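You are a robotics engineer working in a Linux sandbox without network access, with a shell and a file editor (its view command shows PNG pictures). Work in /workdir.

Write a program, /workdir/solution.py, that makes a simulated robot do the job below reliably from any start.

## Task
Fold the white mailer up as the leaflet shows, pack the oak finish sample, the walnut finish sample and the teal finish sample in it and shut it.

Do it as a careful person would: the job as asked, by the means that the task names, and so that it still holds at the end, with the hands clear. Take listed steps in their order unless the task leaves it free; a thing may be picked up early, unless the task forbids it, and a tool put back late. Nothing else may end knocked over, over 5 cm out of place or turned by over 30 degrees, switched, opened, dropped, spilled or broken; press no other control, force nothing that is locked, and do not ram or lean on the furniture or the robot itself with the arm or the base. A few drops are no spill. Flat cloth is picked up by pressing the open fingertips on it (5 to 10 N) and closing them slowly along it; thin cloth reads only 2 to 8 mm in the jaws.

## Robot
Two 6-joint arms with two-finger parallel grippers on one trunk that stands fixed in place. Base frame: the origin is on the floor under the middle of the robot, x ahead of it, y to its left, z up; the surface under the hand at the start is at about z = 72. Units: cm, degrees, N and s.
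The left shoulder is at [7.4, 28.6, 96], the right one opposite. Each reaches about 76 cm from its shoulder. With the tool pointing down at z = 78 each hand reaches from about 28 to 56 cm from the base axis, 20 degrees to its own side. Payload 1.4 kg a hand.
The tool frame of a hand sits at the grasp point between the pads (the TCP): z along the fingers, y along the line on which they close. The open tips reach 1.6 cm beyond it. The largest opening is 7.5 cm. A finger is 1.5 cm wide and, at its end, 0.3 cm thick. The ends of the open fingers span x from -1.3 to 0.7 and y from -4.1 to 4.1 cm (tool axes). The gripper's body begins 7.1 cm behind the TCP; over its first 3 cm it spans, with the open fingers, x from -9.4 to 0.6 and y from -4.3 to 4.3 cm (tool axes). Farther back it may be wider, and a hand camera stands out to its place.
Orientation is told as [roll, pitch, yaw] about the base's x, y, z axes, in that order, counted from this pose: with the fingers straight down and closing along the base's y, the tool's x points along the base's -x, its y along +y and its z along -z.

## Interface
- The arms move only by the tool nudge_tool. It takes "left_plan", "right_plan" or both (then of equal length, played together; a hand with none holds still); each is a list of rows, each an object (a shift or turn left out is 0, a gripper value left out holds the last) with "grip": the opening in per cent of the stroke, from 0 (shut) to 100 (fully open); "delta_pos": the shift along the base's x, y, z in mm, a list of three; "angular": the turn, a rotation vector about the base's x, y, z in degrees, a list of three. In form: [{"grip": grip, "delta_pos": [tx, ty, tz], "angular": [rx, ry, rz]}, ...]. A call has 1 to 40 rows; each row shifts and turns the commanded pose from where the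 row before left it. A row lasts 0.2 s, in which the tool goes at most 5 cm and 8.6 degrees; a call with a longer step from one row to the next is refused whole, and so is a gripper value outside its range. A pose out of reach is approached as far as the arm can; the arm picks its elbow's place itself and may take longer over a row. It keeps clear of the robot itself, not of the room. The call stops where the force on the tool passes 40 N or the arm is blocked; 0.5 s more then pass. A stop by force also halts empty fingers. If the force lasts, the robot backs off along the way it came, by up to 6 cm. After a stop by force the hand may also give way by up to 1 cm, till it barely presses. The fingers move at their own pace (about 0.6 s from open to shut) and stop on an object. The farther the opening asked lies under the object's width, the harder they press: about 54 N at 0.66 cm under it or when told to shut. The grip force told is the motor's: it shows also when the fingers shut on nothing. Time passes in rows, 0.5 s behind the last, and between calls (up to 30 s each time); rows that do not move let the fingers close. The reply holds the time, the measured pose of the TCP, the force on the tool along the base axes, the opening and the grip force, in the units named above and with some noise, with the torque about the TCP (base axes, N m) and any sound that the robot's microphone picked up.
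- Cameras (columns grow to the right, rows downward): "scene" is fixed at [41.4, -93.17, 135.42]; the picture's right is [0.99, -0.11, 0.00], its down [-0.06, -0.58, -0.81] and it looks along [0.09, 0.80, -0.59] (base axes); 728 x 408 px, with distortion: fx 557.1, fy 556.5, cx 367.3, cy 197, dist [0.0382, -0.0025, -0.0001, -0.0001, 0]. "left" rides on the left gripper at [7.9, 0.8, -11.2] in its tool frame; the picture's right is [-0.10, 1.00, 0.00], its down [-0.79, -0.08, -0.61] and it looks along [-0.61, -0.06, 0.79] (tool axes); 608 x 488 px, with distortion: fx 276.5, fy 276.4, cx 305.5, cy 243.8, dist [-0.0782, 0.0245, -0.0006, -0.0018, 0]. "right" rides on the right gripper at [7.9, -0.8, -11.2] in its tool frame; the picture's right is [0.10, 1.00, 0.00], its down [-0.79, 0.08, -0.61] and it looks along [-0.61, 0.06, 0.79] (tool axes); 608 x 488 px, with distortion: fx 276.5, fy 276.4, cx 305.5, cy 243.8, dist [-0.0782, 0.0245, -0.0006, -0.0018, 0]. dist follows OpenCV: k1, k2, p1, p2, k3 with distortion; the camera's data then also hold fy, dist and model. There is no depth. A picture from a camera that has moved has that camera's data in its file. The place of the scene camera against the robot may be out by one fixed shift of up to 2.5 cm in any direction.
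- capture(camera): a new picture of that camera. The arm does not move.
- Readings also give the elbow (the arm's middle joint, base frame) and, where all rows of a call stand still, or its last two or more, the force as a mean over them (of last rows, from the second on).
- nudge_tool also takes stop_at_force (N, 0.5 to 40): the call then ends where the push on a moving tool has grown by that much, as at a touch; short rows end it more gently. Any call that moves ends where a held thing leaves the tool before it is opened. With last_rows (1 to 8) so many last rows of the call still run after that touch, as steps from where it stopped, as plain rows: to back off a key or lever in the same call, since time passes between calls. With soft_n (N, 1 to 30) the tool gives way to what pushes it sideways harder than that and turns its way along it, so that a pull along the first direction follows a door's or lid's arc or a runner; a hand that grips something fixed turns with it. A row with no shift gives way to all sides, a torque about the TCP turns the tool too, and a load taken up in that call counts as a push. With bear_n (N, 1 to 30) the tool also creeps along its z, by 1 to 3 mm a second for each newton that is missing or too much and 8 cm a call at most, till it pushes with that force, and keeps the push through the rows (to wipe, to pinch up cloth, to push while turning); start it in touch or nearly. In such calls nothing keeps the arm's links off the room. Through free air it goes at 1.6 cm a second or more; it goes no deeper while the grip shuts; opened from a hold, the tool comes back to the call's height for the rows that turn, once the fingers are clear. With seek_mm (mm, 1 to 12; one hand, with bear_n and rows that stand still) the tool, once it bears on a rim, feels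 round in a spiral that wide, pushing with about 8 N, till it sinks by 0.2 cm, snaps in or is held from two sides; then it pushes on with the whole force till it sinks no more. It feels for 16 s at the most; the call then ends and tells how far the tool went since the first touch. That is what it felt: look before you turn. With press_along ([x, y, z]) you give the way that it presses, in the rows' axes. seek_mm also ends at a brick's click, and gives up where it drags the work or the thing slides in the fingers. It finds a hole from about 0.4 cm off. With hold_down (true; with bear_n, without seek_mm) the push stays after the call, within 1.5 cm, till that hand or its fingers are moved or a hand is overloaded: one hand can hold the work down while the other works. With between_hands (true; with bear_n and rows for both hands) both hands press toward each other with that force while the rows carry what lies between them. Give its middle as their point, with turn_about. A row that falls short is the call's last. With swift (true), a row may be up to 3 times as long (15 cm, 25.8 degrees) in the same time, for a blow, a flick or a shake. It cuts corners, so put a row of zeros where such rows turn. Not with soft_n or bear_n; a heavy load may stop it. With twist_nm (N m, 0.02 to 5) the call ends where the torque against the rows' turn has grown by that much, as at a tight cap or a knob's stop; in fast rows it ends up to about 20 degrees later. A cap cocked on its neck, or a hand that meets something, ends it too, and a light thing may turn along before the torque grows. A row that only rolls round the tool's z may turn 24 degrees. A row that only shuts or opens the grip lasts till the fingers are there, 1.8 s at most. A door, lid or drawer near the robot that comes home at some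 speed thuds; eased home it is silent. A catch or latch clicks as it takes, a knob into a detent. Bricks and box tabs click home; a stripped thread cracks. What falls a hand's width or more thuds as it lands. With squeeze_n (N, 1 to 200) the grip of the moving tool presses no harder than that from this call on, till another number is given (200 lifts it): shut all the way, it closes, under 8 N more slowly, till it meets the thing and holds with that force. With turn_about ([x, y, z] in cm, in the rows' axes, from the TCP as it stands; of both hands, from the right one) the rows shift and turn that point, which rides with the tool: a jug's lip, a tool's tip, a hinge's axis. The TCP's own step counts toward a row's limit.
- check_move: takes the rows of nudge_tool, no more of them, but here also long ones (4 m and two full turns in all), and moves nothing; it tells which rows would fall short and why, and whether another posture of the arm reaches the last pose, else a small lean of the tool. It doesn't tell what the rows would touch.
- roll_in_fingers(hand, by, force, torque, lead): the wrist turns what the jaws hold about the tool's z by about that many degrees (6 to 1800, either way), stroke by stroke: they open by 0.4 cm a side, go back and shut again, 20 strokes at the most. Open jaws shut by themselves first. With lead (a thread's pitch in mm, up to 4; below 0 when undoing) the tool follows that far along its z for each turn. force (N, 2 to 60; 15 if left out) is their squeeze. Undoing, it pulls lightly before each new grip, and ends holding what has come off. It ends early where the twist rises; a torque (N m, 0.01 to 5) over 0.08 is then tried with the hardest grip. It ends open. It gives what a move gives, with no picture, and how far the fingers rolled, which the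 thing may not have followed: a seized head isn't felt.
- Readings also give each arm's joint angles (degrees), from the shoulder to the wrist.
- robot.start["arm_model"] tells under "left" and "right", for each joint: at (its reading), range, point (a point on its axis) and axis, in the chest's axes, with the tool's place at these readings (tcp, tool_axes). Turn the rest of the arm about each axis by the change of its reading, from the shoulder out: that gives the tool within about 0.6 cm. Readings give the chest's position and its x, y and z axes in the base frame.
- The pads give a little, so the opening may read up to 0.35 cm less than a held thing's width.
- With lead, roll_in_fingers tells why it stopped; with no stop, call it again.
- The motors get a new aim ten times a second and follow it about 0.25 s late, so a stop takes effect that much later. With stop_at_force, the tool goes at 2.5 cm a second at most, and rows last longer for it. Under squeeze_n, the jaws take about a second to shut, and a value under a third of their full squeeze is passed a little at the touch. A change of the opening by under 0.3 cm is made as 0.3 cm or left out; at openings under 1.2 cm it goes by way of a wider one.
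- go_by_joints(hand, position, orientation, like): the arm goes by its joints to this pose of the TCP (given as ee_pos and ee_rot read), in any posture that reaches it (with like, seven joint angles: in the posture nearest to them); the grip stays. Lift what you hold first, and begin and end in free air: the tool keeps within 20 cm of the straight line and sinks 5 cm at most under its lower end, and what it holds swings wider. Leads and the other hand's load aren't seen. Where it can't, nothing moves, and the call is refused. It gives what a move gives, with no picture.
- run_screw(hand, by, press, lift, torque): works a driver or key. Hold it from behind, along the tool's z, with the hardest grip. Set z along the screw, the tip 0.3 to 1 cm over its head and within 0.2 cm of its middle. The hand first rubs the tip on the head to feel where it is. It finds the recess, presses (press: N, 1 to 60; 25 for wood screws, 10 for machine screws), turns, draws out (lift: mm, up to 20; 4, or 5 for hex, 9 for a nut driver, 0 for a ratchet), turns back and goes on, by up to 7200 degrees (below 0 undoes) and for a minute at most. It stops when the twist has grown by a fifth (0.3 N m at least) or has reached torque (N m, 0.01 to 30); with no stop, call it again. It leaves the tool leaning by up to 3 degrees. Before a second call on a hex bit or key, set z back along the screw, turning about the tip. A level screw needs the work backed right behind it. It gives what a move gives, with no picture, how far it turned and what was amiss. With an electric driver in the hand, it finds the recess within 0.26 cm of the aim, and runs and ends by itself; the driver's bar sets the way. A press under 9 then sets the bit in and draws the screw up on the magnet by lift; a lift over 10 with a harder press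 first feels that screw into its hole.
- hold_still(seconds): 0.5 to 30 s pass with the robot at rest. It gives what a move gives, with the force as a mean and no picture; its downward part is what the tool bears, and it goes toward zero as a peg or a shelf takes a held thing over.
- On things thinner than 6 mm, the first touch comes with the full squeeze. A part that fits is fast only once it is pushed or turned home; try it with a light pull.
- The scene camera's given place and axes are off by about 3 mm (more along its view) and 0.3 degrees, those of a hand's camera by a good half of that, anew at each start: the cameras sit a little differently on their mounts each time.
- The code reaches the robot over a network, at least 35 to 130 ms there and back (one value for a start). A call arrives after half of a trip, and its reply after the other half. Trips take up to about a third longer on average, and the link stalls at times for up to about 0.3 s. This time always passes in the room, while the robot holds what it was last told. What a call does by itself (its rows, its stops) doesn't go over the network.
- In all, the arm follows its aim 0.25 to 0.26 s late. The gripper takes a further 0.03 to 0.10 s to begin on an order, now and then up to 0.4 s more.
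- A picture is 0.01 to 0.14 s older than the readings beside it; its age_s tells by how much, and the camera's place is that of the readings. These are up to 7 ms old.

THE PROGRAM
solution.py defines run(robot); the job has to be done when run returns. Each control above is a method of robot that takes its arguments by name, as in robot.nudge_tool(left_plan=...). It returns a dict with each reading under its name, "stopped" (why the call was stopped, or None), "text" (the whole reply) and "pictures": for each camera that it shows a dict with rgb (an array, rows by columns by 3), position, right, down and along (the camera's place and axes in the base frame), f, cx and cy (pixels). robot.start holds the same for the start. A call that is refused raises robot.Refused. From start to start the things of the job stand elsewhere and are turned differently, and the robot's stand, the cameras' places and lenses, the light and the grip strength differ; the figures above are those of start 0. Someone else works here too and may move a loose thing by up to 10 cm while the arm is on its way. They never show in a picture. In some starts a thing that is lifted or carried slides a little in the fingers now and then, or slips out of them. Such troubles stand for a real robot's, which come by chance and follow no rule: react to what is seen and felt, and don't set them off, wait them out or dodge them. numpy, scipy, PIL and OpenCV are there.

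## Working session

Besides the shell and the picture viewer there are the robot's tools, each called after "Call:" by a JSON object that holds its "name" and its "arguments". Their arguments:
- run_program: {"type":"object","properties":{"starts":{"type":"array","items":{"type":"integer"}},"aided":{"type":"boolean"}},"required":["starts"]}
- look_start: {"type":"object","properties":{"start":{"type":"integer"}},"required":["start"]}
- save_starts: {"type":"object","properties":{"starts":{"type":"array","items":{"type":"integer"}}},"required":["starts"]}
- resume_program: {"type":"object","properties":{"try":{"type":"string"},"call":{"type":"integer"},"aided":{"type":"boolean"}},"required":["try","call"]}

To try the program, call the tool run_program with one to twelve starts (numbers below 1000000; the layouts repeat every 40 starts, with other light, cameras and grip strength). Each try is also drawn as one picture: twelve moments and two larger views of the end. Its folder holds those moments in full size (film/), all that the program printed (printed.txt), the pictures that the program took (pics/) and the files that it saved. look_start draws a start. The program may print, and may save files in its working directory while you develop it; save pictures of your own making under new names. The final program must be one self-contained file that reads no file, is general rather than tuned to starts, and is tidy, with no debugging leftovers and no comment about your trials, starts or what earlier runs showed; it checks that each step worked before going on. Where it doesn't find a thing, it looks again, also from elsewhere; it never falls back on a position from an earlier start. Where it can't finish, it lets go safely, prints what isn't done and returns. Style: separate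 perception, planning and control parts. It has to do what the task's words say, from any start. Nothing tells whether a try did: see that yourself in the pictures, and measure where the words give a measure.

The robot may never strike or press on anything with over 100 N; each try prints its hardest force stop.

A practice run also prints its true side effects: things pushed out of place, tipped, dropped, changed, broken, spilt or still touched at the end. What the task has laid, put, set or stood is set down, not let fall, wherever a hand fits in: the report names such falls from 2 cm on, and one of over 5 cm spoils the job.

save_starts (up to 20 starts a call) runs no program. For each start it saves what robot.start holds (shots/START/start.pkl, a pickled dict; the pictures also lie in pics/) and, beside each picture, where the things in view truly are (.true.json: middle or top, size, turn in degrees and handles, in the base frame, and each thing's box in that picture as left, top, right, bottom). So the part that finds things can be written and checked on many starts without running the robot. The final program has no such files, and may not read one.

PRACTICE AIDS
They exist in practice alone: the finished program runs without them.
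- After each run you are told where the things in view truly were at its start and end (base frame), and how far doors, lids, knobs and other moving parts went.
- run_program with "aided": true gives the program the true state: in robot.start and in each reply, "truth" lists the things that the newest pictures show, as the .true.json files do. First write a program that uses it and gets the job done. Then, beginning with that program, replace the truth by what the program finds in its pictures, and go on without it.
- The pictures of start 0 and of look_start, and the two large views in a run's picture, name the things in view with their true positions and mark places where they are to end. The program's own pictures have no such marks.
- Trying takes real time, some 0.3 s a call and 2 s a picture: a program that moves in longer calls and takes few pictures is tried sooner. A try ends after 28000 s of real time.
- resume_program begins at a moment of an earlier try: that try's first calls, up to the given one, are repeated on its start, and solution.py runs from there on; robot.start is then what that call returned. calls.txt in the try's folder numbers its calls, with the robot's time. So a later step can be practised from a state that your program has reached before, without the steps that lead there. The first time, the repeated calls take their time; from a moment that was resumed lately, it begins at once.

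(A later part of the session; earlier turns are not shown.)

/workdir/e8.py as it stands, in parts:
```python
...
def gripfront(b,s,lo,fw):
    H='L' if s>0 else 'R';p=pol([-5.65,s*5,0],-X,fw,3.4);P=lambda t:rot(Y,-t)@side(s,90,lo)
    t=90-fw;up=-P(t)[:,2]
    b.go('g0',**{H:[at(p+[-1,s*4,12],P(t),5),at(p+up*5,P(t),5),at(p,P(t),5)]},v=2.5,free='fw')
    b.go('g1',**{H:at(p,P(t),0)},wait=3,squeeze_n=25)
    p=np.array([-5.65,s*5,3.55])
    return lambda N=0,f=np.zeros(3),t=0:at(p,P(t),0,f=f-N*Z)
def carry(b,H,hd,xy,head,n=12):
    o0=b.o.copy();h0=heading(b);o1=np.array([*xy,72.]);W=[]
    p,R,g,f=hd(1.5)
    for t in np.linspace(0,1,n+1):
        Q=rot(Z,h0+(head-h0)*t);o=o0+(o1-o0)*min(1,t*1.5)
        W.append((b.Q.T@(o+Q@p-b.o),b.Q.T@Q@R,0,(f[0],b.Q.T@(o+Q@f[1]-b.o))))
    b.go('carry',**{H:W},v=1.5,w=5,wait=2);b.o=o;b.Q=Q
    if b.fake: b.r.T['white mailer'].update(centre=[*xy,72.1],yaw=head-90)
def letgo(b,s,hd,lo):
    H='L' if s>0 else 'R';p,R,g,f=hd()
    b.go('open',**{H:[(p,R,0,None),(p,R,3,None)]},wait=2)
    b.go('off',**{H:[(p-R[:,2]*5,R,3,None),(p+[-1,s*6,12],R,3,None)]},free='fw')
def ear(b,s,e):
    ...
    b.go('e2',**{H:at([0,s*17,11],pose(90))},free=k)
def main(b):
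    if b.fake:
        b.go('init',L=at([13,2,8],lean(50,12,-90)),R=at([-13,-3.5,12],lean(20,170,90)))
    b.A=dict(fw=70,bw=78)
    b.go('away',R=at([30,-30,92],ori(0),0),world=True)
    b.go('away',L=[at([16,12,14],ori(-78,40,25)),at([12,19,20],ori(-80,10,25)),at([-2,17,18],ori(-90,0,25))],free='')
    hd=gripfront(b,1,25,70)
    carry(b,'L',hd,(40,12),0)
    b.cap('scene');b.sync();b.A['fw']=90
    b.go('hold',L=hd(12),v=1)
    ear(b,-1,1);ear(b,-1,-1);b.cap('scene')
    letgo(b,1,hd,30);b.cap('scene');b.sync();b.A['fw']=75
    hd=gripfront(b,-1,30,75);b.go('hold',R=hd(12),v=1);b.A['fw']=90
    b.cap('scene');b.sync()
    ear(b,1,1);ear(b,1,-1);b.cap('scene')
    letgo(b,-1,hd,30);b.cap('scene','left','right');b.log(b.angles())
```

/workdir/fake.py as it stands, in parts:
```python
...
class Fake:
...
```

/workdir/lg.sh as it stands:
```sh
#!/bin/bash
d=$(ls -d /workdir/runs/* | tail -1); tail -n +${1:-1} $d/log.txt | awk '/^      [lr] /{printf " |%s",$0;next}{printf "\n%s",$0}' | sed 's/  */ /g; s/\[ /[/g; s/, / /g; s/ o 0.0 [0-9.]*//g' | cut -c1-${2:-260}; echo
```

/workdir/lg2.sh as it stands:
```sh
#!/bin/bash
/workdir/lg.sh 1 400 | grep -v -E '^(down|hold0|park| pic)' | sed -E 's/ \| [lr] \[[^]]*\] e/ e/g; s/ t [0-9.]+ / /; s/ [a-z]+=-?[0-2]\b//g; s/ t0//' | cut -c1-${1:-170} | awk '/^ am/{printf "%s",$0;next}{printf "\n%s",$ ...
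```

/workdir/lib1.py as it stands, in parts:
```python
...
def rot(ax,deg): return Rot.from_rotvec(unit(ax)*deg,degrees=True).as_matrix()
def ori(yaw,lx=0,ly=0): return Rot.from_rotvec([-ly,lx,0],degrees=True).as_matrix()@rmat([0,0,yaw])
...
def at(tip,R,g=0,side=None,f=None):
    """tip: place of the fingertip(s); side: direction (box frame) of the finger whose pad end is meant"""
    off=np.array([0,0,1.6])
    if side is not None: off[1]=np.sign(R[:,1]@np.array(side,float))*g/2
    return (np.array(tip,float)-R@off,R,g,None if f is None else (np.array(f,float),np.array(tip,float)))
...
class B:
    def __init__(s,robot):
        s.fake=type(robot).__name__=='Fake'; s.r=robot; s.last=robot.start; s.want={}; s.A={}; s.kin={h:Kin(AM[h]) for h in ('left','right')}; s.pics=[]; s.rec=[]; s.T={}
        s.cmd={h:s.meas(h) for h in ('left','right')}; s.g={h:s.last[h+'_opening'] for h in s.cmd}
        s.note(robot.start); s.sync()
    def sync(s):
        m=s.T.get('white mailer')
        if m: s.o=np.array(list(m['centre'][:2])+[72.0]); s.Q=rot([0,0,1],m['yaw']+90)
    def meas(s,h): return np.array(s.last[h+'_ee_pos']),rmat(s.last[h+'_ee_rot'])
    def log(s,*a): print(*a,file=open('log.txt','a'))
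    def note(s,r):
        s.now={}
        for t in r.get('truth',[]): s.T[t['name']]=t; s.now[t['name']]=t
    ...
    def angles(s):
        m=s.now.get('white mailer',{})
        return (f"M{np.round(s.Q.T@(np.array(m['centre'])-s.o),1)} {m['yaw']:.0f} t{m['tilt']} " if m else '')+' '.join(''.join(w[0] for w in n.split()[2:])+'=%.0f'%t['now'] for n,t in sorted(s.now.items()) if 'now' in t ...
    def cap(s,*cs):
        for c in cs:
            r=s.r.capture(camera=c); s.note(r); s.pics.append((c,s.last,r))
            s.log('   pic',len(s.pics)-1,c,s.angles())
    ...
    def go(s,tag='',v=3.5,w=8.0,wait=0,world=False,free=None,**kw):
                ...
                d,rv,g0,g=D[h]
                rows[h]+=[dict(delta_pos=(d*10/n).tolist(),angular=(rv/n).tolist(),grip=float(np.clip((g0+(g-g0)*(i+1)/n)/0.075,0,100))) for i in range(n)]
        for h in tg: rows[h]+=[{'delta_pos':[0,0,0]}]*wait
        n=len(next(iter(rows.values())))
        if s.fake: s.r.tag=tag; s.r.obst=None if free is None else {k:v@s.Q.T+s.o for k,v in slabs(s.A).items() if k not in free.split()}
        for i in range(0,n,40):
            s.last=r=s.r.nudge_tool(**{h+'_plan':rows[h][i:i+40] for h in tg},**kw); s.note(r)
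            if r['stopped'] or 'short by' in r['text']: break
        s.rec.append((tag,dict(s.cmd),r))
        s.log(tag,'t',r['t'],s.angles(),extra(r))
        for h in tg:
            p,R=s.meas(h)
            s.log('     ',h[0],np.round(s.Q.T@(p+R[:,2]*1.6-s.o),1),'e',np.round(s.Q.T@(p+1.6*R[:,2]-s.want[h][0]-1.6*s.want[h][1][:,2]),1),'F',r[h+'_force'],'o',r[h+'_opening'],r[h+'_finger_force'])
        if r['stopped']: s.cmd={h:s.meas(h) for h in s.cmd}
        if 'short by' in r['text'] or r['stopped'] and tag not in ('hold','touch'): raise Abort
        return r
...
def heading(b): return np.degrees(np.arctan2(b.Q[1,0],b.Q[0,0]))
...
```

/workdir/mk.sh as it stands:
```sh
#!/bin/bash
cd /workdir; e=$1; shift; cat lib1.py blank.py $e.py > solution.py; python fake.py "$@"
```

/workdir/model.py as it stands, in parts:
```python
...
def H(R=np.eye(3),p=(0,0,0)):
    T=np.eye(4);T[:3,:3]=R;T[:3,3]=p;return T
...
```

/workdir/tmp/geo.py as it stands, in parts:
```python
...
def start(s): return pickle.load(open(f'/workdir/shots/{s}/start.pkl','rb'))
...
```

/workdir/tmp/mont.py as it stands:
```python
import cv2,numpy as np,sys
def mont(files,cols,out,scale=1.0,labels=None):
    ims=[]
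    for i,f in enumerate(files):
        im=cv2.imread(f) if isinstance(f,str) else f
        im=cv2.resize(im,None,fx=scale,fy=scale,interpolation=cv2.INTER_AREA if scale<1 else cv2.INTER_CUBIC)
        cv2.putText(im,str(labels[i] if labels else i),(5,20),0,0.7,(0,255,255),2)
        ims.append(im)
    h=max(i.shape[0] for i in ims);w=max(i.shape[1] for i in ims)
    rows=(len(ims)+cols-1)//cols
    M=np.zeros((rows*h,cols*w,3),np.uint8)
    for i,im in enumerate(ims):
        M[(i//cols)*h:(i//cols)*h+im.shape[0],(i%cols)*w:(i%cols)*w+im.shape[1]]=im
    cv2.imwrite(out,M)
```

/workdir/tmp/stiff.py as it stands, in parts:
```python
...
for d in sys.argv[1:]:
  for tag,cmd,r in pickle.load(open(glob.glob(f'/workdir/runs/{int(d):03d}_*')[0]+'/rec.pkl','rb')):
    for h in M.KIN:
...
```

```bash
cd /workdir && cat fake.py && cat tmp/show.py && ls runs | tail -5 && ls runs/038_start21 runs/038_start21/film && cat model.py | head -60
```

```text
"""offline check: python fake.py START [x y]"""
import sys,pickle,numpy as np,os
sys.path.insert(0,'/workdir/tmp')
import model as M; from geo import truth,start
from scipy.spatial.transform import Rotation as Rot
PLAT=dict(p=M.box((-20,15),(-36,36),(79,85.3)))
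class Fake:
    class Refused(Exception): pass
    fake=True
    def __init__(s,st,T):
        s.start=dict(st,truth=list(T.values())); s.T=T; s.tag=''; s.obst=None; s.t=0
        s.P={h:M.H(M.rmat(st[h+'_ee_rot']),st[h+'_ee_pos']) for h in M.KIN}; s.q={h:np.delete(st[h+'_joint angles'],2) for h in M.KIN}; s.o={h:7.5 for h in M.KIN}; s.hist=[]; s.sunk={}
    def reply(s):
        r=dict(t=round(s.t,1),stopped=None,text='',truth=list(s.T.values()),pictures={})
        for h in M.KIN:
            r.update({h+'_ee_pos':s.P[h][:3,3].copy(),h+'_ee_rot':Rot.from_matrix(s.P[h][:3,:3]@M.R0).as_euler('xyz',degrees=True),h+'_force':[0,0,0],h+'_opening':s.o[h],h+'_finger_force':0,h+'_joint angles':np.insert(s.q[h],2,0)})
        return r
    def capture(s,camera): return s.reply()
    def hold_still(s,seconds): s.t+=seconds;return s.reply()
    def nudge_tool(s,left_plan=None,right_plan=None,**kw):
        pl={h:p for h,p in (('left',left_plan),('right',right_plan)) if p}; n=len(next(iter(pl.values()))); s.t+=0.2*n+0.6
        bc=(99,'','');cl=(99,);pc=(99,);err=0;low=(99,);lim={h:99 for h in pl}
        for i in range(n):
            for h,p in pl.items():
                r=p[i];T=s.P[h];T[:3,3]+=np.array(r.get('delta_pos',[0,0,0]))/10;T[:3,:3]=Rot.from_rotvec(r.get('angular',[0,0,0]),degrees=True).as_matrix()@T[:3,:3]
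                if 'grip' in r: s.o[h]=r['grip']*0.075
                s.sunk[h]=max(0,72-min(M.ap(T,[0,g*s.o[h]/2,1.6])[2] for g in(1,-1)));s.q[h],e=M.KIN[h].ik(T,s.q[h]);err=max(err,e);lim[h]=min(lim[h],np.abs(s.q[h][:,None]-M.KIN[h].lim).min())
            if i%2==0 or i==n-1:
                S={h:M.arm_shapes(h,s.q[h],s.o[h]) for h in M.KIN}
                cl=min(cl,M.clearance(S['left'],S['right'],skip=()))
                for h in pl:
                    if s.obst is not None: bc=min(bc,M.clearance({h[0]+'.'+k:v for k,v in S[h].items()},s.obst,skip=()))
                    pc=min(pc,M.clearance({k:v for k,v in S[h].items() if k not in('upper','elbow')},PLAT,skip=()))
                    pc=min(pc,(min(v[:,0].min() for k,v in S[h].items() if k in('cam','rod','motor','m5','rail'))-13,'x13'))
                    low=min(low,min((v[:,2].min()-72+s.sunk[h],k) for k,v in S[h].items() if k not in('f1','f2')))
        s.hist.append((s.tag,{h:M.arm_shapes(h,s.q[h],s.o[h]) for h in M.KIN}))
        bad=err>0.1 or cl[0]<1.5 or pc[0]<2 or low[0]<0.3 or bc[0]<0.7
        if bad or VERB: print('!!' if bad else '  ',s.tag,'ik%.1f'%err,'arms %.1f %s %s'%cl,'plat %.1f %s'%pc[:2],'low %.1f %s'%low,'card %.1f %s %s'%bc if bc[0]<90 else '',*[f'{h[0]}{np.round(s.q[h]).astype(int)} lim{lim[h]:.0f}' for h in pl])
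        return s.reply()
VERB='-v' in sys.argv
if __name__=='__main__':
    a=[x for x in sys.argv[1:] if x!='-v'];T=truth(int(a[0]))
    if len(a)>1: T['white mailer'].update(tilt=0,centre=[float(a[1]),float(a[2]),72.1],yaw=-90+(float(a[3]) if len(a)>3 else 0))
    f=Fake(start(int(a[0])),T);g={};exec(open('/workdir/solution.py').read(),g);os.chdir('/tmp');g['run'](f);print('time',round(f.t))
    pickle.dump(f.hist,open('/workdir/tmp/hist.pkl','wb'))
import sys,glob,pickle,numpy as np
import os; os.system("rm -f /workdir/tmp/z.png")
sys.path.insert(0,'/workdir/tmp')
from mont import mont
d=sorted(glob.glob('/workdir/runs/*'))[-1] if sys.argv[1]=='l' else glob.glob(f'/workdir/runs/{int(sys.argv[1]):03d}_*')[0]
L=pickle.load(open(d+'/log.pkl','rb'))
idx=[int(a) for a in sys.argv[4:] if int(a)<len(L)] or list(range(len(L)))
mont([np.ascontiguousarray(L[i][2]['pictures'][L[i][0]]['rgb'][:408,:,::-1]) for i in idx],int(sys.argv[2]),'/workdir/tmp/z.png',float(sys.argv[3]),idx)
034_start21
035_start21
036_start21
037_start21
038_start21
runs/038_start21:
calls.txt
film
film.png
log.pkl
log.txt
pics
printed.txt
rec.pkl
solution.py

runs/038_start21/film:
00_0s.png
01_11s.png
02_22s.png
03_41s.png
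04_52s.png
05_64s.png
06_81s.png
07_89s.png
08_100s.png
09_131s.png
10_155s.png
11_166s.png
import numpy as np, cv2, pickle
from scipy.spatial.transform import Rotation as Rot
R0=np.diag([-1.,1,-1])
def rmat(rpy): return Rot.from_euler('xyz',rpy,degrees=True).as_matrix()@R0
def unit(v): v=np.array(v,float); return v/np.linalg.norm(v)
def rot(ax,deg):
    x,y,z=unit(ax);a=np.radians(deg);K=np.array([[0,-z,y],[z,0,-x],[-y,x,0]]);return np.eye(3)+np.sin(a)*K+(1-np.cos(a))*K@K
def frame(z,x):
    z=unit(z); x=unit(np.array(x,float)-z*np.dot(x,z)); return np.column_stack([x,np.cross(z,x),z])
def H(R=np.eye(3),p=(0,0,0)):
    T=np.eye(4);T[:3,:3]=R;T[:3,3]=p;return T
def about(p,ax,deg):
    R=rot(ax,deg);return H(R,p-R@p)
def ap(T,P): return np.asarray(P)@T[:3,:3].T+T[:3,3]
AM=pickle.load(open('/workdir/shots/0/start.pkl','rb'))['arm_model']
J=[0,1,3,4,5,6]
class Kin:
    def __init__(s,h,am=AM):
        m=am[h];s.q0=np.array(m['at'])[J];s.lim=np.array(m['range'])[J]
        s.pt=np.array(m['point'])[J]+[0,0,96];s.ax=np.array([unit(m['axis'][j]) for j in J])
        s.T0=H(Rot.from_matrix(np.array(m['tool_axes']).T).as_matrix(),np.array(m['tcp'])+[0,0,96])
    def chain(s,q):
        T=np.eye(4);P=[];A=[]
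        for i in range(6):
            P.append(ap(T,s.pt[i]));A.append(T[:3,:3]@s.ax[i]);T=T@about(s.pt[i],s.ax[i],q[i]-s.q0[i])
        return T@s.T0,np.array(P),np.array(A)
    def ik(s,T,q=None,it=40):
        q=s.q0.copy() if q is None else np.array(q,float)
        for k in range(it):
            F,P,A=s.chain(q)
            e=np.r_[T[:3,3]-F[:3,3],20*Rot.from_matrix(T[:3,:3]@F[:3,:3].T).as_rotvec()]
            if np.linalg.norm(e)<0.01: break
            Jm=np.vstack([np.cross(A,F[:3,3]-P).T,20*A.T])
            d=np.degrees(np.linalg.solve(Jm.T@Jm+0.5*np.eye(6),Jm.T@e));d*=min(1,25/np.abs(d).max())
            q=np.clip(q+d,s.lim[:,0],s.lim[:,1])
        return q,np.linalg.norm(e)
KIN={h:Kin(h) for h in ('left','right')}
def box(x,y,z): return np.array([[a,b,c] for a in x for b in y for c in z],float)
def cyl(a,b,r,n=10):
    d=unit(b-a);u=unit(np.cross(d,[0.3,0.5,0.81]));v=np.cross(d,u);t=np.arange(n)*2*np.pi/n
    ring=r*(np.outer(np.cos(t),u)+np.outer(np.sin(t),v));return np.vstack([a+ring,b+ring])
def finger(o,sg):
    P=[]
    for z,x0,x1,t in [(1.6,-0.6,0.65,0.25),(-3.5,-5.2,0.65,1.45),(-6.9,-6.5,0.65,2.35)]:
        P+=[[x,sg*(o/2+y),z] for x in (x0,x1) for y in (0,t)]
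    return np.array(P)
def hand_shapes(o):
    return dict(f1=finger(o,1),f2=finger(o,-1),root=box((-9.6,0.6),(-o/2-2.3,o/2+2.3),(-6.3,-7.6)),rail=box((-9.4,0.6),(-4.3,4.3),(-7.1,-10.1)),
      motor=cyl(np.array([-4.35,0,-10]),np.array([-4.35,0,-20.]),3.0),rod=box((-2,9),(-.6,.6),(-11,-12.2)),cam=box((7.7,11.2),(-2,2),(-10.6,-14.3)))
def arm_shapes(h,q,o):
    T,P,A=KIN[h].chain(q);S={k:ap(T,v) for k,v in hand_shapes(o).items()}
    w5=ap(T,[-4.35,0,-16.66]);d=unit(P[4]-w5)
    S['m5']=cyl(w5+3*d,w5+9.3*d,3.1)
    S['m4']=cyl(P[3]-3.6*A[3],P[3]+3.6*A[3],3.2)
    S['l4']=np.vstack([cyl(P[3]-3*A[3],P[3]+3*A[3],2.5),cyl(w5+3*d,w5+8*d,2.8)])
    f=unit(P[3]-P[2]);n=np.cross(A[2],f);n*=np.sign(np.dot(n,P[2]-P[1]))
    k=P[2]+f*4+n*5.5
    S['fore']=cyl(k,P[3],3.0);S['elbow']=np.vstack([cyl(P[2]-4*A[2],P[2]+4*A[2],3.5),cyl(k-3.5*A[2],k+3.5*A[2],3.2)]);S['upper']=cyl(P[1],P[2],3.3)
    return S
def gjk(A,B):
```

View /workdir/start0/pics/000_scene.png

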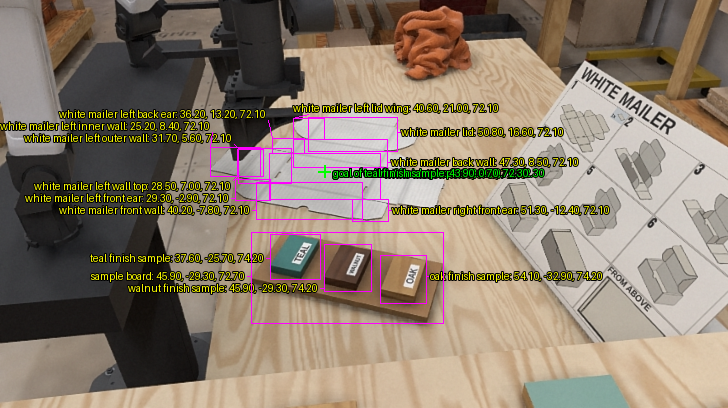

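```bash
cd /workdir && python - <<'E'
s=open('e8.py').read()
i=s.index('def main(b):')
s=s[:i]+'''def main(b):
    if b.fake:
        b.go('init',L=at([-7,8,17],ori(-90,-6,22)));b.go('init',R=at([30,-30,92],ori(0),0),world=True)
    b.A=dict(fw=81,bw=82)
    hd=gripfront(b,1,25,81)
    carry(b,'L',hd,(40,12),0)
    b.cap('scene');b.sync();b.A['fw']=90
    b.go('hold',L=hd(12),v=1)
    ear(b,-1,1);ear(b,-1,-1);b.cap('scene')
    letgo(b,1,hd,30);b.cap('scene');b.sync();b.A['fw']=81
    hd=gripfront(b,-1,30,81);b.go('hold',R=hd(12),v=1);b.A['fw']=90
    b.cap('scene');b.sync()
    ear(b,1,1);ear(b,1,-1);b.cap('scene')
    letgo(b,-1,hd,30);b.cap('scene','left','right');b.log(b.angles())
'''
open('e8.py','w').write(s)
E
./mk.sh e8 21 40.8 10.1 79
```

```text
!! init ik0.0 arms 12.3 m5 root plat 1.9 x13 low 22.8 upper  l[ 50  15 105  47 108  37] lim18
!! g0 ik0.0 arms 19.3 m5 rail plat 0.4 x13 low 9.4 cam card 3.2 l.f2 lfe l[ 48  33 115  17 112  32] lim46
time 102
```

Call:
{"name": "resume_program", "arguments": {"try": "038_start21", "call": 83, "aided": true}}

```text
start 21: the program ran to its end; ended at 276 s after 66 calls; force stops 0; side effects: none; picture: runs/039_start21/film.png
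truly, at the start (base frame, cm): white mailer middle [40.7, 5.3, 72.1], turned -67.0 degrees; oak finish sample middle [36.9, -24.5, 74.2], turned -94.0 degrees; white mailer inside top [41.0, 5.5, 72.3], turned -67.0 degrees; walnut finish sample middle [45.8, -25.0, 74.2], turned -94.0 degrees; teal finish sample middle [54.8, -25.6, 74.2], turned -94.0 degrees; white mailer front wall middle [32.5, 1.8, 72.1], turned to 0.0 degrees (shut 90.0, open 0.0); white mailer left front ear middle [27.9, 12.9, 72.1], turned to -0.0 degrees (shut 90.0, open 0.0); sample board middle [45.8, -25.0, 72.7], turned -94.0 degrees; white mailer right front ear middle [37.3, -9.2, 72.1], turned to -0.0 degrees (shut 90.0, open 0.0); white mailer left outer wall middle [35.5, 17.3, 72.1], turned to -0.0 degrees (shut 90.0, open 0.0); white mailer right inner wall middle [48.6, -13.3, 72.1], turned to 0.0 degrees (shut 90.0, open 0.0); white mailer left wall top middle [34.1, 20.6, 72.1], turned to 0.0 degrees (shut 90.0, open 0.0); white mailer right wall top middle [47.2, -10.0, 72.1], turned to 0.0 degrees (shut 90.0, open 0.0); white mailer right outer wall middle [45.8, -6.7, 72.1], turned to -0.0 degrees (shut 90.0, open 0.0); white mailer left inner wall middle [32.7, 23.9, 72.1], turned to 0.0 degrees (shut 90.0, open 0.0); white mailer back wall middle [48.9, 8.8, 72.1], turned to -0.0 degrees (shut 90.0, open 0.0)
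truly, at the end (base frame, cm): white mailer middle [42.2, 10.2, 72.1], turned -90.0 degrees; oak finish sample middle [36.9, -24.5, 74.2], turned -94.0 degrees; white mailer inside top [42.6, 10.2, 72.3], turned -90.0 degrees; walnut finish sample middle [45.8, -25.0, 74.2], turned -94.0 degrees; white mailer left inner wall middle [42.3, 30.4, 72.2], turned to 0.0 degrees (shut 90.0, open 0.0); white mailer left wall top middle [42.3, 26.9, 72.2], turned to 0.2 degrees (shut 90.0, open 0.0); white mailer left lid wing middle [49.7, 19.9, 84.2], turned to 64.9 degrees (shut 90.0, open 0.0); white mailer left front ear middle [38.6, 19.6, 75.6], turned to 92.3 degrees (shut 90.0, open 0.0); white mailer right front ear middle [38.5, 0.4, 75.6], turned to 81.5 degrees (shut 90.0, open 0.0); white mailer left back ear middle [46.6, 20.1, 75.9], turned to 79.5 degrees (shut 90.0, open 0.0); white mailer left outer wall middle [42.2, 23.3, 72.2], turned to 0.1 degrees (shut 90.0, open 0.0); white mailer right lid wing middle [49.9, -0.1, 84.1], turned to 51.3 degrees (shut 90.0, open 0.0); white mailer right outer wall middle [42.1, -2.9, 72.2], turned to 0.5 degrees (shut 90.0, open 0.0); white mailer front wall middle [36.1, 10.2, 75.3], turned to 82.0 degrees (shut 90.0, open 0.0); white mailer right back ear middle [47.8, -1.7, 75.4], turned to 22.9 degrees (shut 90.0, open 0.0); white mailer right wall top middle [42.0, -6.5, 72.2], turned to 1.0 degrees (shut 90.0, open 0.0)
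truly, parts that move: white mailer front wall turns from 90 (shut) to 0 (open) degrees: 0 at the start, 0 to 137.3 on the way, 82 at the end; white mailer left front ear turns from 90 (shut) to 0 (open) degrees: -0 at the start, -5 to 156.5 on the way, 92.3 at the end; white mailer right front ear turns from 90 (shut) to 0 (open) degrees: -0 at the start, -5 to 139.4 on the way, 81.5 at the end; white mailer left outer wall turns from 90 (shut) to 0 (open) degrees: -0 at the start, -2.2 to 0.7 on the way, 0.1 at the end; white mailer right inner wall turns from 90 (shut) to 0 (open) degrees: 0 at the start, 0 to 0.7 on the way, 0.6 at the end; white mailer left wall top turns from 90 (shut) to 0 (open) degrees: 0 at the start, 0 to 0.2 on the way, 0.2 at the end; white mailer right wall top turns from 90 (shut) to 0 (open) degrees: 0 at the start, 0 to 1.3 on the way, 1 at the end; white mailer right outer wall turns from 90 (shut) to 0 (open) degrees: -0 at the start, -1.3 to 1.2 on the way, 0.5 at the end
```

```bash
cd /workdir && ./lg2.sh 200; python tmp/show.py l 2 0.9
```

```text
g0 M[0. 0. 0.1] -11 bw=82 fw=81 e [-0. 0.2 -0.1] F [0.6 1.1 0.3] o 5.02 0.0
g1 M[-0.7 -0. 0.2] -9 bw=80 fw=81 e [0.1 -0.1 0. ] F [-0.5 -0.4 0.6] o 0.27 24.4
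carry M[1.2 -0.6 0.4] -88 t1 bw=75 fw=84 e [-0.3 -1. 0.2] F [-0.6 -0.7 1.2] o 0.27 25.4
hold M[0. 0. 0.2] -88 bw=75 fw=87 e [-0.4 0.7 -0.1] F [-2.8 2.9 14.6] o 0.27 24.8
e0 M[0. 0. 0.2] -88 bw=75 fw=87 e [0. -0.2 0.1] F [-3.3 -1.0 0.1]
rbe M[0. 0. 0.2] -88 bw=77 fw=87 rbe=23 e [-0.6 0. -0.3] F [3.0 0.8 -0.1] am 28 rm 4.2 F 1.1
rbe M[0. 0. 0.2] -88 bw=86 fw=87 rbe=35 e [-0.4 -0.3 -0.2] F [-1.6 -2.4 0.3] am 48 rm 4.5 F 1.1
rbe M[0.3 0.2 0.3] -86 t1 bw=94 fw=87 rbe=34 rlw=21 e [0.2 -1.3 -0.5] F [4.5 -4.4 -1.5] am 50 rm 4.5 F 2.7
rbe M[0.3 0.2 0.3] -86 t1 bw=93 fw=87 rbe=44 rlw=35 e [-0.3 -0.6 -0.4] F [2.1 -4.0 -0.5] am 64 rm 4.0 F 3.3
rbe M[0.3 0.3 0.5] -86 t3 bw=93 fw=89 rbe=45 rlw=81 e [0.6 -0.4 0.1] F [1.1 -5.5 -0.3] am 74 rm 3.1 F 3.5
rbe M[0.3 0.3 0.5] -86 t3 bw=94 fw=90 rbe=45 rlw=89 e [2.1 -1.3 0.5] F [5.0 -9.0 1.6] am 62 rm 2.6 F 3.5
e1 M[0.2 0.3 0.3] -86 t1 bw=96 fw=88 rbe=30 rlw=76 e [0.9 -0.1 0.3] F [1.4 -0.3 0.3]
e2 M[0.1 0.3 0.2] -87 bw=82 fw=87 rbe=23 rlw=51 e [-0.2 0.2 0.2] F [1.4 1.3 -0.9]
e0 M[0.1 0.3 0.2] -87 bw=82 fw=87 rbe=23 e [-0.4 -0. 0.1] F [-1.7 -0.7 -0.1]
rfe M[0.2 0.3 0.2] -87 bw=82 fw=87 rbe=23 rfe=19 rlw=51 e [-0.2 0.2 0.4] F [-3.8 -0.9 2.0] am 19 rm 3.8 F 1.9
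rfe M[0.2 0.3 0.2] -86 bw=82 fw=87 rbe=23 rfe=39 rlw=51 e [-0.2 0.4 0.5] F [-2.9 -1.6 1.0] am 41 rm 3.7 F 1.7
rfe M[0.2 0.3 0.2] -86 bw=82 fw=87 rbe=23 rfe=62 rlw=51 e [-0.1 0.6 0.6] F [-1.8 -1.8 1.4] am 68 rm 3.9 F 1.1
rfe M[0.2 0.3 0.2] -86 bw=82 fw=87 rbe=23 rfe=81 rlw=51 e [-0.5 0.2 0.5] F [-0.5 -1.9 1.5] am 92 rm 3.9 F 0.9
rfe M[0.2 0.3 0.2] -86 bw=82 fw=87 rbe=23 rfe=104 rlw=51 e [-0.4 0.1 0.5] F [-0.3 -1.1 1.3] am 115 rm 4.1 F 0.5
rfe M[0.2 0.3 0.2] -86 bw=82 fw=87 rbe=23 rfe=123 rlw=51 e [-0.1 -0.2 0.5] F [0.8 -1.2 2.3] am 134 rm 4.2 F 0.7
rfe M[0.2 0.3 0.2] -86 bw=82 fw=87 rbe=23 rfe=139 rlw=51 e [-0.1 -0. 0.3] F [-1.4 -2.2 1.2] am 150 rm 4.2 F 0.6
e1 M[0.2 0.3 0.2] -86 bw=82 fw=87 rbe=23 rfe=82 rlw=51 e [-0.4 -0.1 -0.2] F [0.4 1.8 -1.5]
e2 M[0.2 0.3 0.2] -86 bw=82 fw=87 rbe=23 rfe=82 rlw=51 e [-0.9 -0.3 -0.5] F [-0.6 0.6 -1.2]
open M[0.5 -0.1 0.1] -87 bw=81 fw=82 rbe=23 rfe=82 rlw=51 e [-0. 0.2 -0.2] F [-1.0 0.6 -0.3] o 2.97 0.1
off M[0.5 -0.1 0.1] -87 fw=82 rbe=23 rfe=82 rlw=51 e [-0.4 0.1 -0.1] F [-1.6 0.4 -1.2] o 2.97 0.0
g0 M[0. 0. 0.1] -87 bw=81 fw=82 rbe=23 rfe=82 rlw=51 e [-0.4 -0.1 0.1] F [-0.7 -1.4 1.0] o 5.0 0.1
g1 M[-0.2 -0.1 0.2] -88 bw=80 fw=83 rbe=23 rfe=82 rlw=51 e [-0.3 0. 0. ] F [0.0 -0.5 0.0] o 0.23 25.6
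hold M[-0.3 0. 0.1] -88 bw=80 fw=92 rbe=23 rfe=82 rlw=51 e [-0.6 -0.2 -0.5] F [-1.6 -1.0 10.1] o 0.23 25.6
e0 M[0. 0. 0.1] -88 bw=80 fw=92 rbe=23 rfe=82 e [-0.2 0.2 -0.3] F [1.7 1.4 0.1]
lbe M[-0.1 0. 0.1] -88 bw=85 fw=92 lbe=18 rbe=23 rfe=82 e [-0.2 -0.1 -0.1] F [3.2 -0.2 -0.3] am 23 rm 4.0 F 1.5
lbe M[-0.1 0. 0.1] -88 fw=92 lbe=31 rbe=23 rfe=82 rlw=51 e [0.2 0. -0.1] F [2.9 3.3 -0.1] am 41 rm 4.0 F 1.7
lbe M[0.1 -0.5 0.1] -89 fw=92 lbe=30 llw=14 rbe=23 rfe=82 rlw=51 e [0.7 1. -0.1] F [3.2 5.2 -0.2] am 43 rm 4.3 F 3.3
lbe M[0.2 -0.6 0.2] -90 fw=92 lbe=36 llw=21 rbe=23 rfe=82 rlw=51 e [0.3 0.8 -0.1] F [0.9 6.5 1.5] am 51 rm 4.2 F 3.5
lbe M[0.3 -0.7 0.1] -90 fw=92 lbe=56 llw=47 rbe=23 rfe=82 rlw=51 e [-0.3 -0.2 0.1] F [1.3 5.9 1.7] am 75 rm 3.9 F 3.2
lbe M[0.3 -0.8 0.2] -91 fw=92 lbe=70 llw=119 rbe=23 rfe=82 rlw=51 e [0.9 0.5 0. ] F [2.0 4.9 1.3] am 87 rm 3.1 F 3.5
lbe M[0.6 -1.1 0.3] -92 t1 fw=92 lbe=73 llw=120 rbe=23 rfe=82 rlw=51 e [1.8 0.9 0.4] F [0.1 8.4 0.8] am 98 rm 2.6 F 3.5
lbe M[0.5 -1.5 0.3] -92 t1 bw=87 fw=92 lbe=104 llw=131 rbe=23 rfe=82 e [1.7 -0.3 0.6] F [-0.6 1.3 0.8] am 133 rm 3.8 F 2.3
lbe M[0.5 -1.5 0.3] -92 t1 bw=71 fw=92 lbe=135 llw=65 rbe=23 rfe=82 e [1.2 -0.5 0.6] F [-1.1 0.5 0.5] am 164 rm 5.1 F 0.7
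e1 M[0.4 -1.5 0.1] -92 bw=71 fw=92 lbe=80 llw=65 rbe=23 rfe=82 e [0. -0.1 -0.1] F [-0.6 -0.5 -0.2]
e2 M[0.4 -1.5 0.1] -92 bw=71 fw=92 lbe=80 llw=65 rbe=23 rfe=82 e [-0.4 -0. -0.3] F [0.8 0.4 -0.8]
e0 M[0.4 -1.5 0.1] -92 bw=71 fw=92 lbe=80 rbe=23 rfe=82 e [0.1 -0.2 -0.1] F [-0.6 0.3 0.7]
lfe M[0.4 -1.5 0.1] -92 bw=71 fw=92 lbe=80 lfe=11 rbe=23 rfe=82 e [0.9 -0.3 0.1] F [-2.4 -0.4 -0.5] am 34 rm 4.0 F 0.6
lfe M[0.4 -1.5 0.1] -92 bw=71 fw=92 lbe=80 lfe=30 llw=65 rbe=23 rfe=82 e [-0.1 0.1 0.1] F [-1.1 1.7 2.5] am 52 rm 4.0 F 0.8
lfe M[0.4 -1.5 0.1] -92 bw=71 fw=92 lbe=80 lfe=47 llw=65 rbe=23 rfe=82 e [0. 0.3 0. ] F [-1.0 0.5 0.8] am 68 rm 4.2 F 1.2
lfe M[0.4 -1.5 0.1] -92 bw=71 fw=92 lbe=80 lfe=68 llw=65 rbe=23 rfe=82 e [0.5 0.2 0. ] F [-1.4 2.1 0.3] am 86 rm 4.4 F 1.4
lfe M[0.4 -1.5 0.1] -92 bw=71 fw=92 lbe=80 lfe=77 llw=65 rbe=23 rfe=82 e [0.7 0.9 0. ] F [-0.7 3.1 3.1] am 91 rm 4.4 F 2.7
lfe M[0.3 -1.5 0.1] -91 bw=71 fw=92 lbe=80 lfe=84 llw=65 rbe=23 rfe=82 e [0.9 0.7 0. ] F [2.3 5.0 1.3] am 97 rm 4.3 F 3.5
lfe M[0.3 -1.5 0.1] -91 bw=71 fw=92 lbe=80 lfe=94 llw=65 rbe=23 rfe=82 e [1. 0.5 0.1] F [3.6 5.6 1.1] am 105 rm 4.1 F 3.5
lfe M[0.3 -1.4 0.1] -90 bw=71 fw=92 lbe=80 lfe=121 llw=65 rbe=23 rfe=82 e [0.5 -0.5 0.1] F [1.3 0.7 -0.9] am 126 rm 3.9 F 3.4
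lfe M[0.3 -1.4 0.1] -90 bw=71 fw=92 lbe=80 lfe=156 llw=65 rbe=23 rfe=82 e [-0.2 -0.7 0. ] F [1.6 1.8 2.3] am 155 rm 3.6 F 2.7
e1 M[0.3 -1.4 0.1] -90 bw=71 fw=92 lbe=80 lfe=105 llw=65 rbe=23 rfe=82 e [0.1 -0.1 -0.4] F [-0.2 0.9 0.4]
e2 M[0.3 -1.4 0.1] -90 bw=71 fw=92 lbe=80 lfe=105 llw=65 rbe=23 rfe=82 e [-0.2 0.1 -0.4] F [0.3 0.3 -1.1]
open M[0.4 -0.9 0.1] -90 bw=71 fw=82 lbe=80 lfe=92 llw=65 rbe=23 rfe=82 e [-0.2 -0.3 -0.1] F [-0.5 0.2 0.0] o 3.04 0.2
off M[0.4 -0.9 0.1] -90 fw=82 lbe=80 lfe=92 llw=65 rbe=23 rfe=82 rlw=51 e [-0.1 0. -0.4] F [2.2 1.6 0.9] o 3.04 0.1
M[0.4 -0.9 0.1] -90 fw=82 lbe=80 lfe=92 llw=65 rbe=23 rfe=82 rlw=51
```

View /workdir/tmp/z.png

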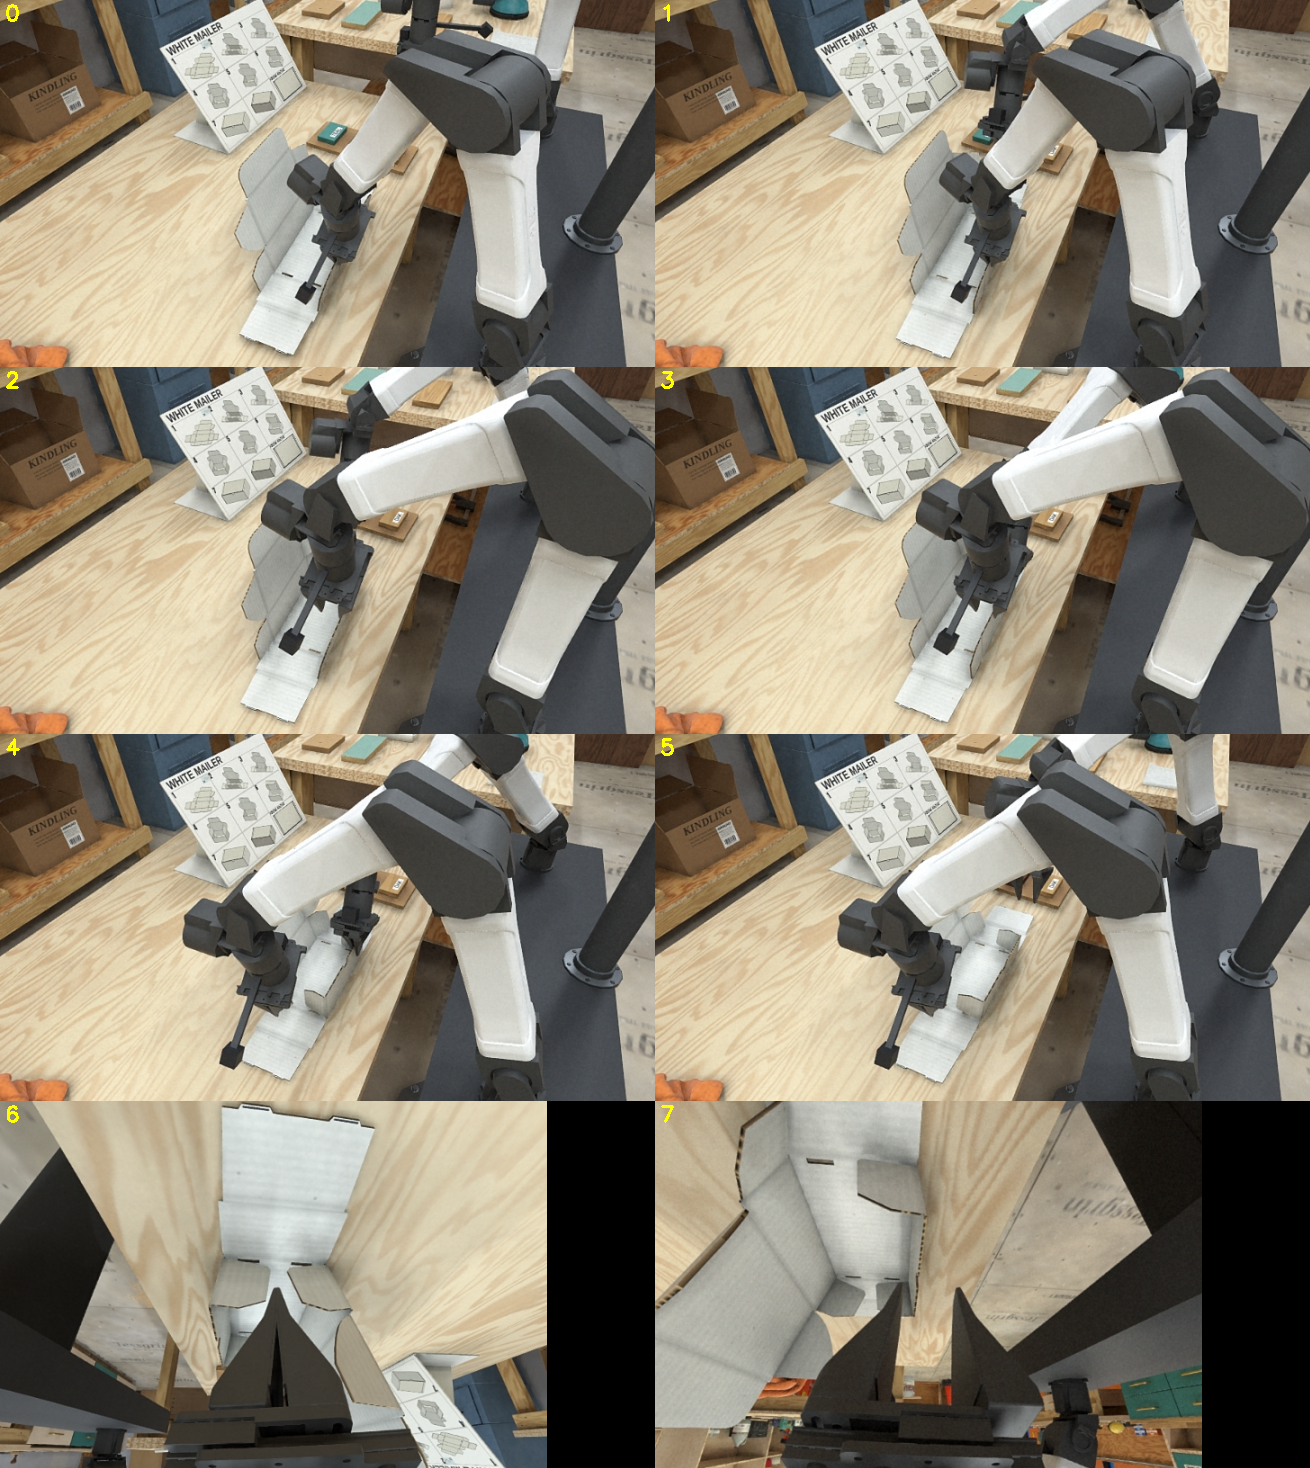

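```bash
cd /workdir && sed -n '80,92p' runs/039_start21/calls.txt | cut -c1-150
cat > res.py <<'E'
"""res.py RUN TAG [n] : call number after the n-th (1-based, -1 last) go with this tag; writes resume.py"""
import sys,glob,pickle,numpy as np,re
d=glob.glob(f'/workdir/runs/{int(sys.argv[1]):03d}_*')[0];rec=pickle.load(open(d+'/rec.pkl','rb'))
n=int(sys.argv[3]) if len(sys.argv)>3 else 1
c=[r for r in rec if r[0]==sys.argv[2]];e=c[n-1 if n>0 else n];r=e[2]
L=[l for l in open(d+'/calls.txt') if re.search(r'\b%.1f\b'%r['t'],l)]
print(d.split('/')[-1],[l.strip()[:60] for l in L])
cmd={h:(p.round(4).tolist(),R.round(6).tolist()) for h,(p,R) in e[1].items()}
st=e[3] if len(e)>3 else {}
open('/workdir/resume.py','w').write('RESUME='+repr(dict(cmd=cmd,**st))+'\n')
pickle.dump({k:v for k,v in r.items() if k!='pictures'},open('/workdir/tmp/resume.pkl','wb'))
E
python - <<'E'
s=open('/workdir/lib1.py').read()
s=s.replace("        s.note(robot.start); s.sync()\n","""        s.note(robot.start); s.sync()
        if RESUME:
            s.cmd={h:(np.array(p),Rot.from_matrix(R).as_matrix()) for h,(p,R) in RESUME['cmd'].items()}
            if 'o' in RESUME: s.o=np.array(RESUME['o']);s.Q=rot([0,0,1],RESUME['hd']);s.g=dict(RESUME['g']);s.A=dict(RESUME['A'])
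            if s.fake: robot.setcmd(s.cmd)
""")
s=s.replace("s.rec.append((tag,dict(s.cmd),r))","s.rec.append((tag,{h:s.meas(h) for h in s.cmd} if r['stopped'] else dict(s.cmd),r,dict(o=s.o.tolist(),hd=float(heading(s)),g={h:float(g) for h,g in s.g.items()},A=dict(s.A))))")
open('/workdir/lib1.py','w').write(s)
s=open('/workdir/fake.py').read()
s=s.replace("    def capture(s","""    def setcmd(s,cmd):
        for h,(p,R) in cmd.items(): s.P[h]=M.H(R,p)
    def capture(s""")
s=s.replace("f=Fake(start(int(a[0])),T);","st=start(int(a[0]))\n    if 'None' not in open('/workdir/resume.py').read(): r=pickle.load(open('/workdir/tmp/resume.pkl','rb'));st.update(r);T.update({t['name']:t for t in r.get('truth',[])})\n    f=Fake(st,T);")
open('/workdir/fake.py','w').write(s)
E
cat > mk.sh <<'E'
#!/bin/bash
cd /workdir; e=$1; shift; cat resume.py lib1.py blank.py $(for x in ${e//,/ }; do echo $x.py; done) > solution.py; python fake.py "$@"
E
python res.py 39 hold 1
```

```text
80 159.7 s nudge_tool
81 159.8 s capture
82 162.3 s nudge_tool
83 166.1 s nudge_tool
84 168.1 s nudge_tool
85 171.8 s nudge_tool
86 178.0 s nudge_tool
87 178.2 s capture
88 179.2 s nudge_tool
89 182.4 s nudge_tool
90 183.7 s nudge_tool
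91 184.9 s nudge_tool
92 186.2 s nudge_tool
039_start21 ['88 179.2 s nudge_tool']
```

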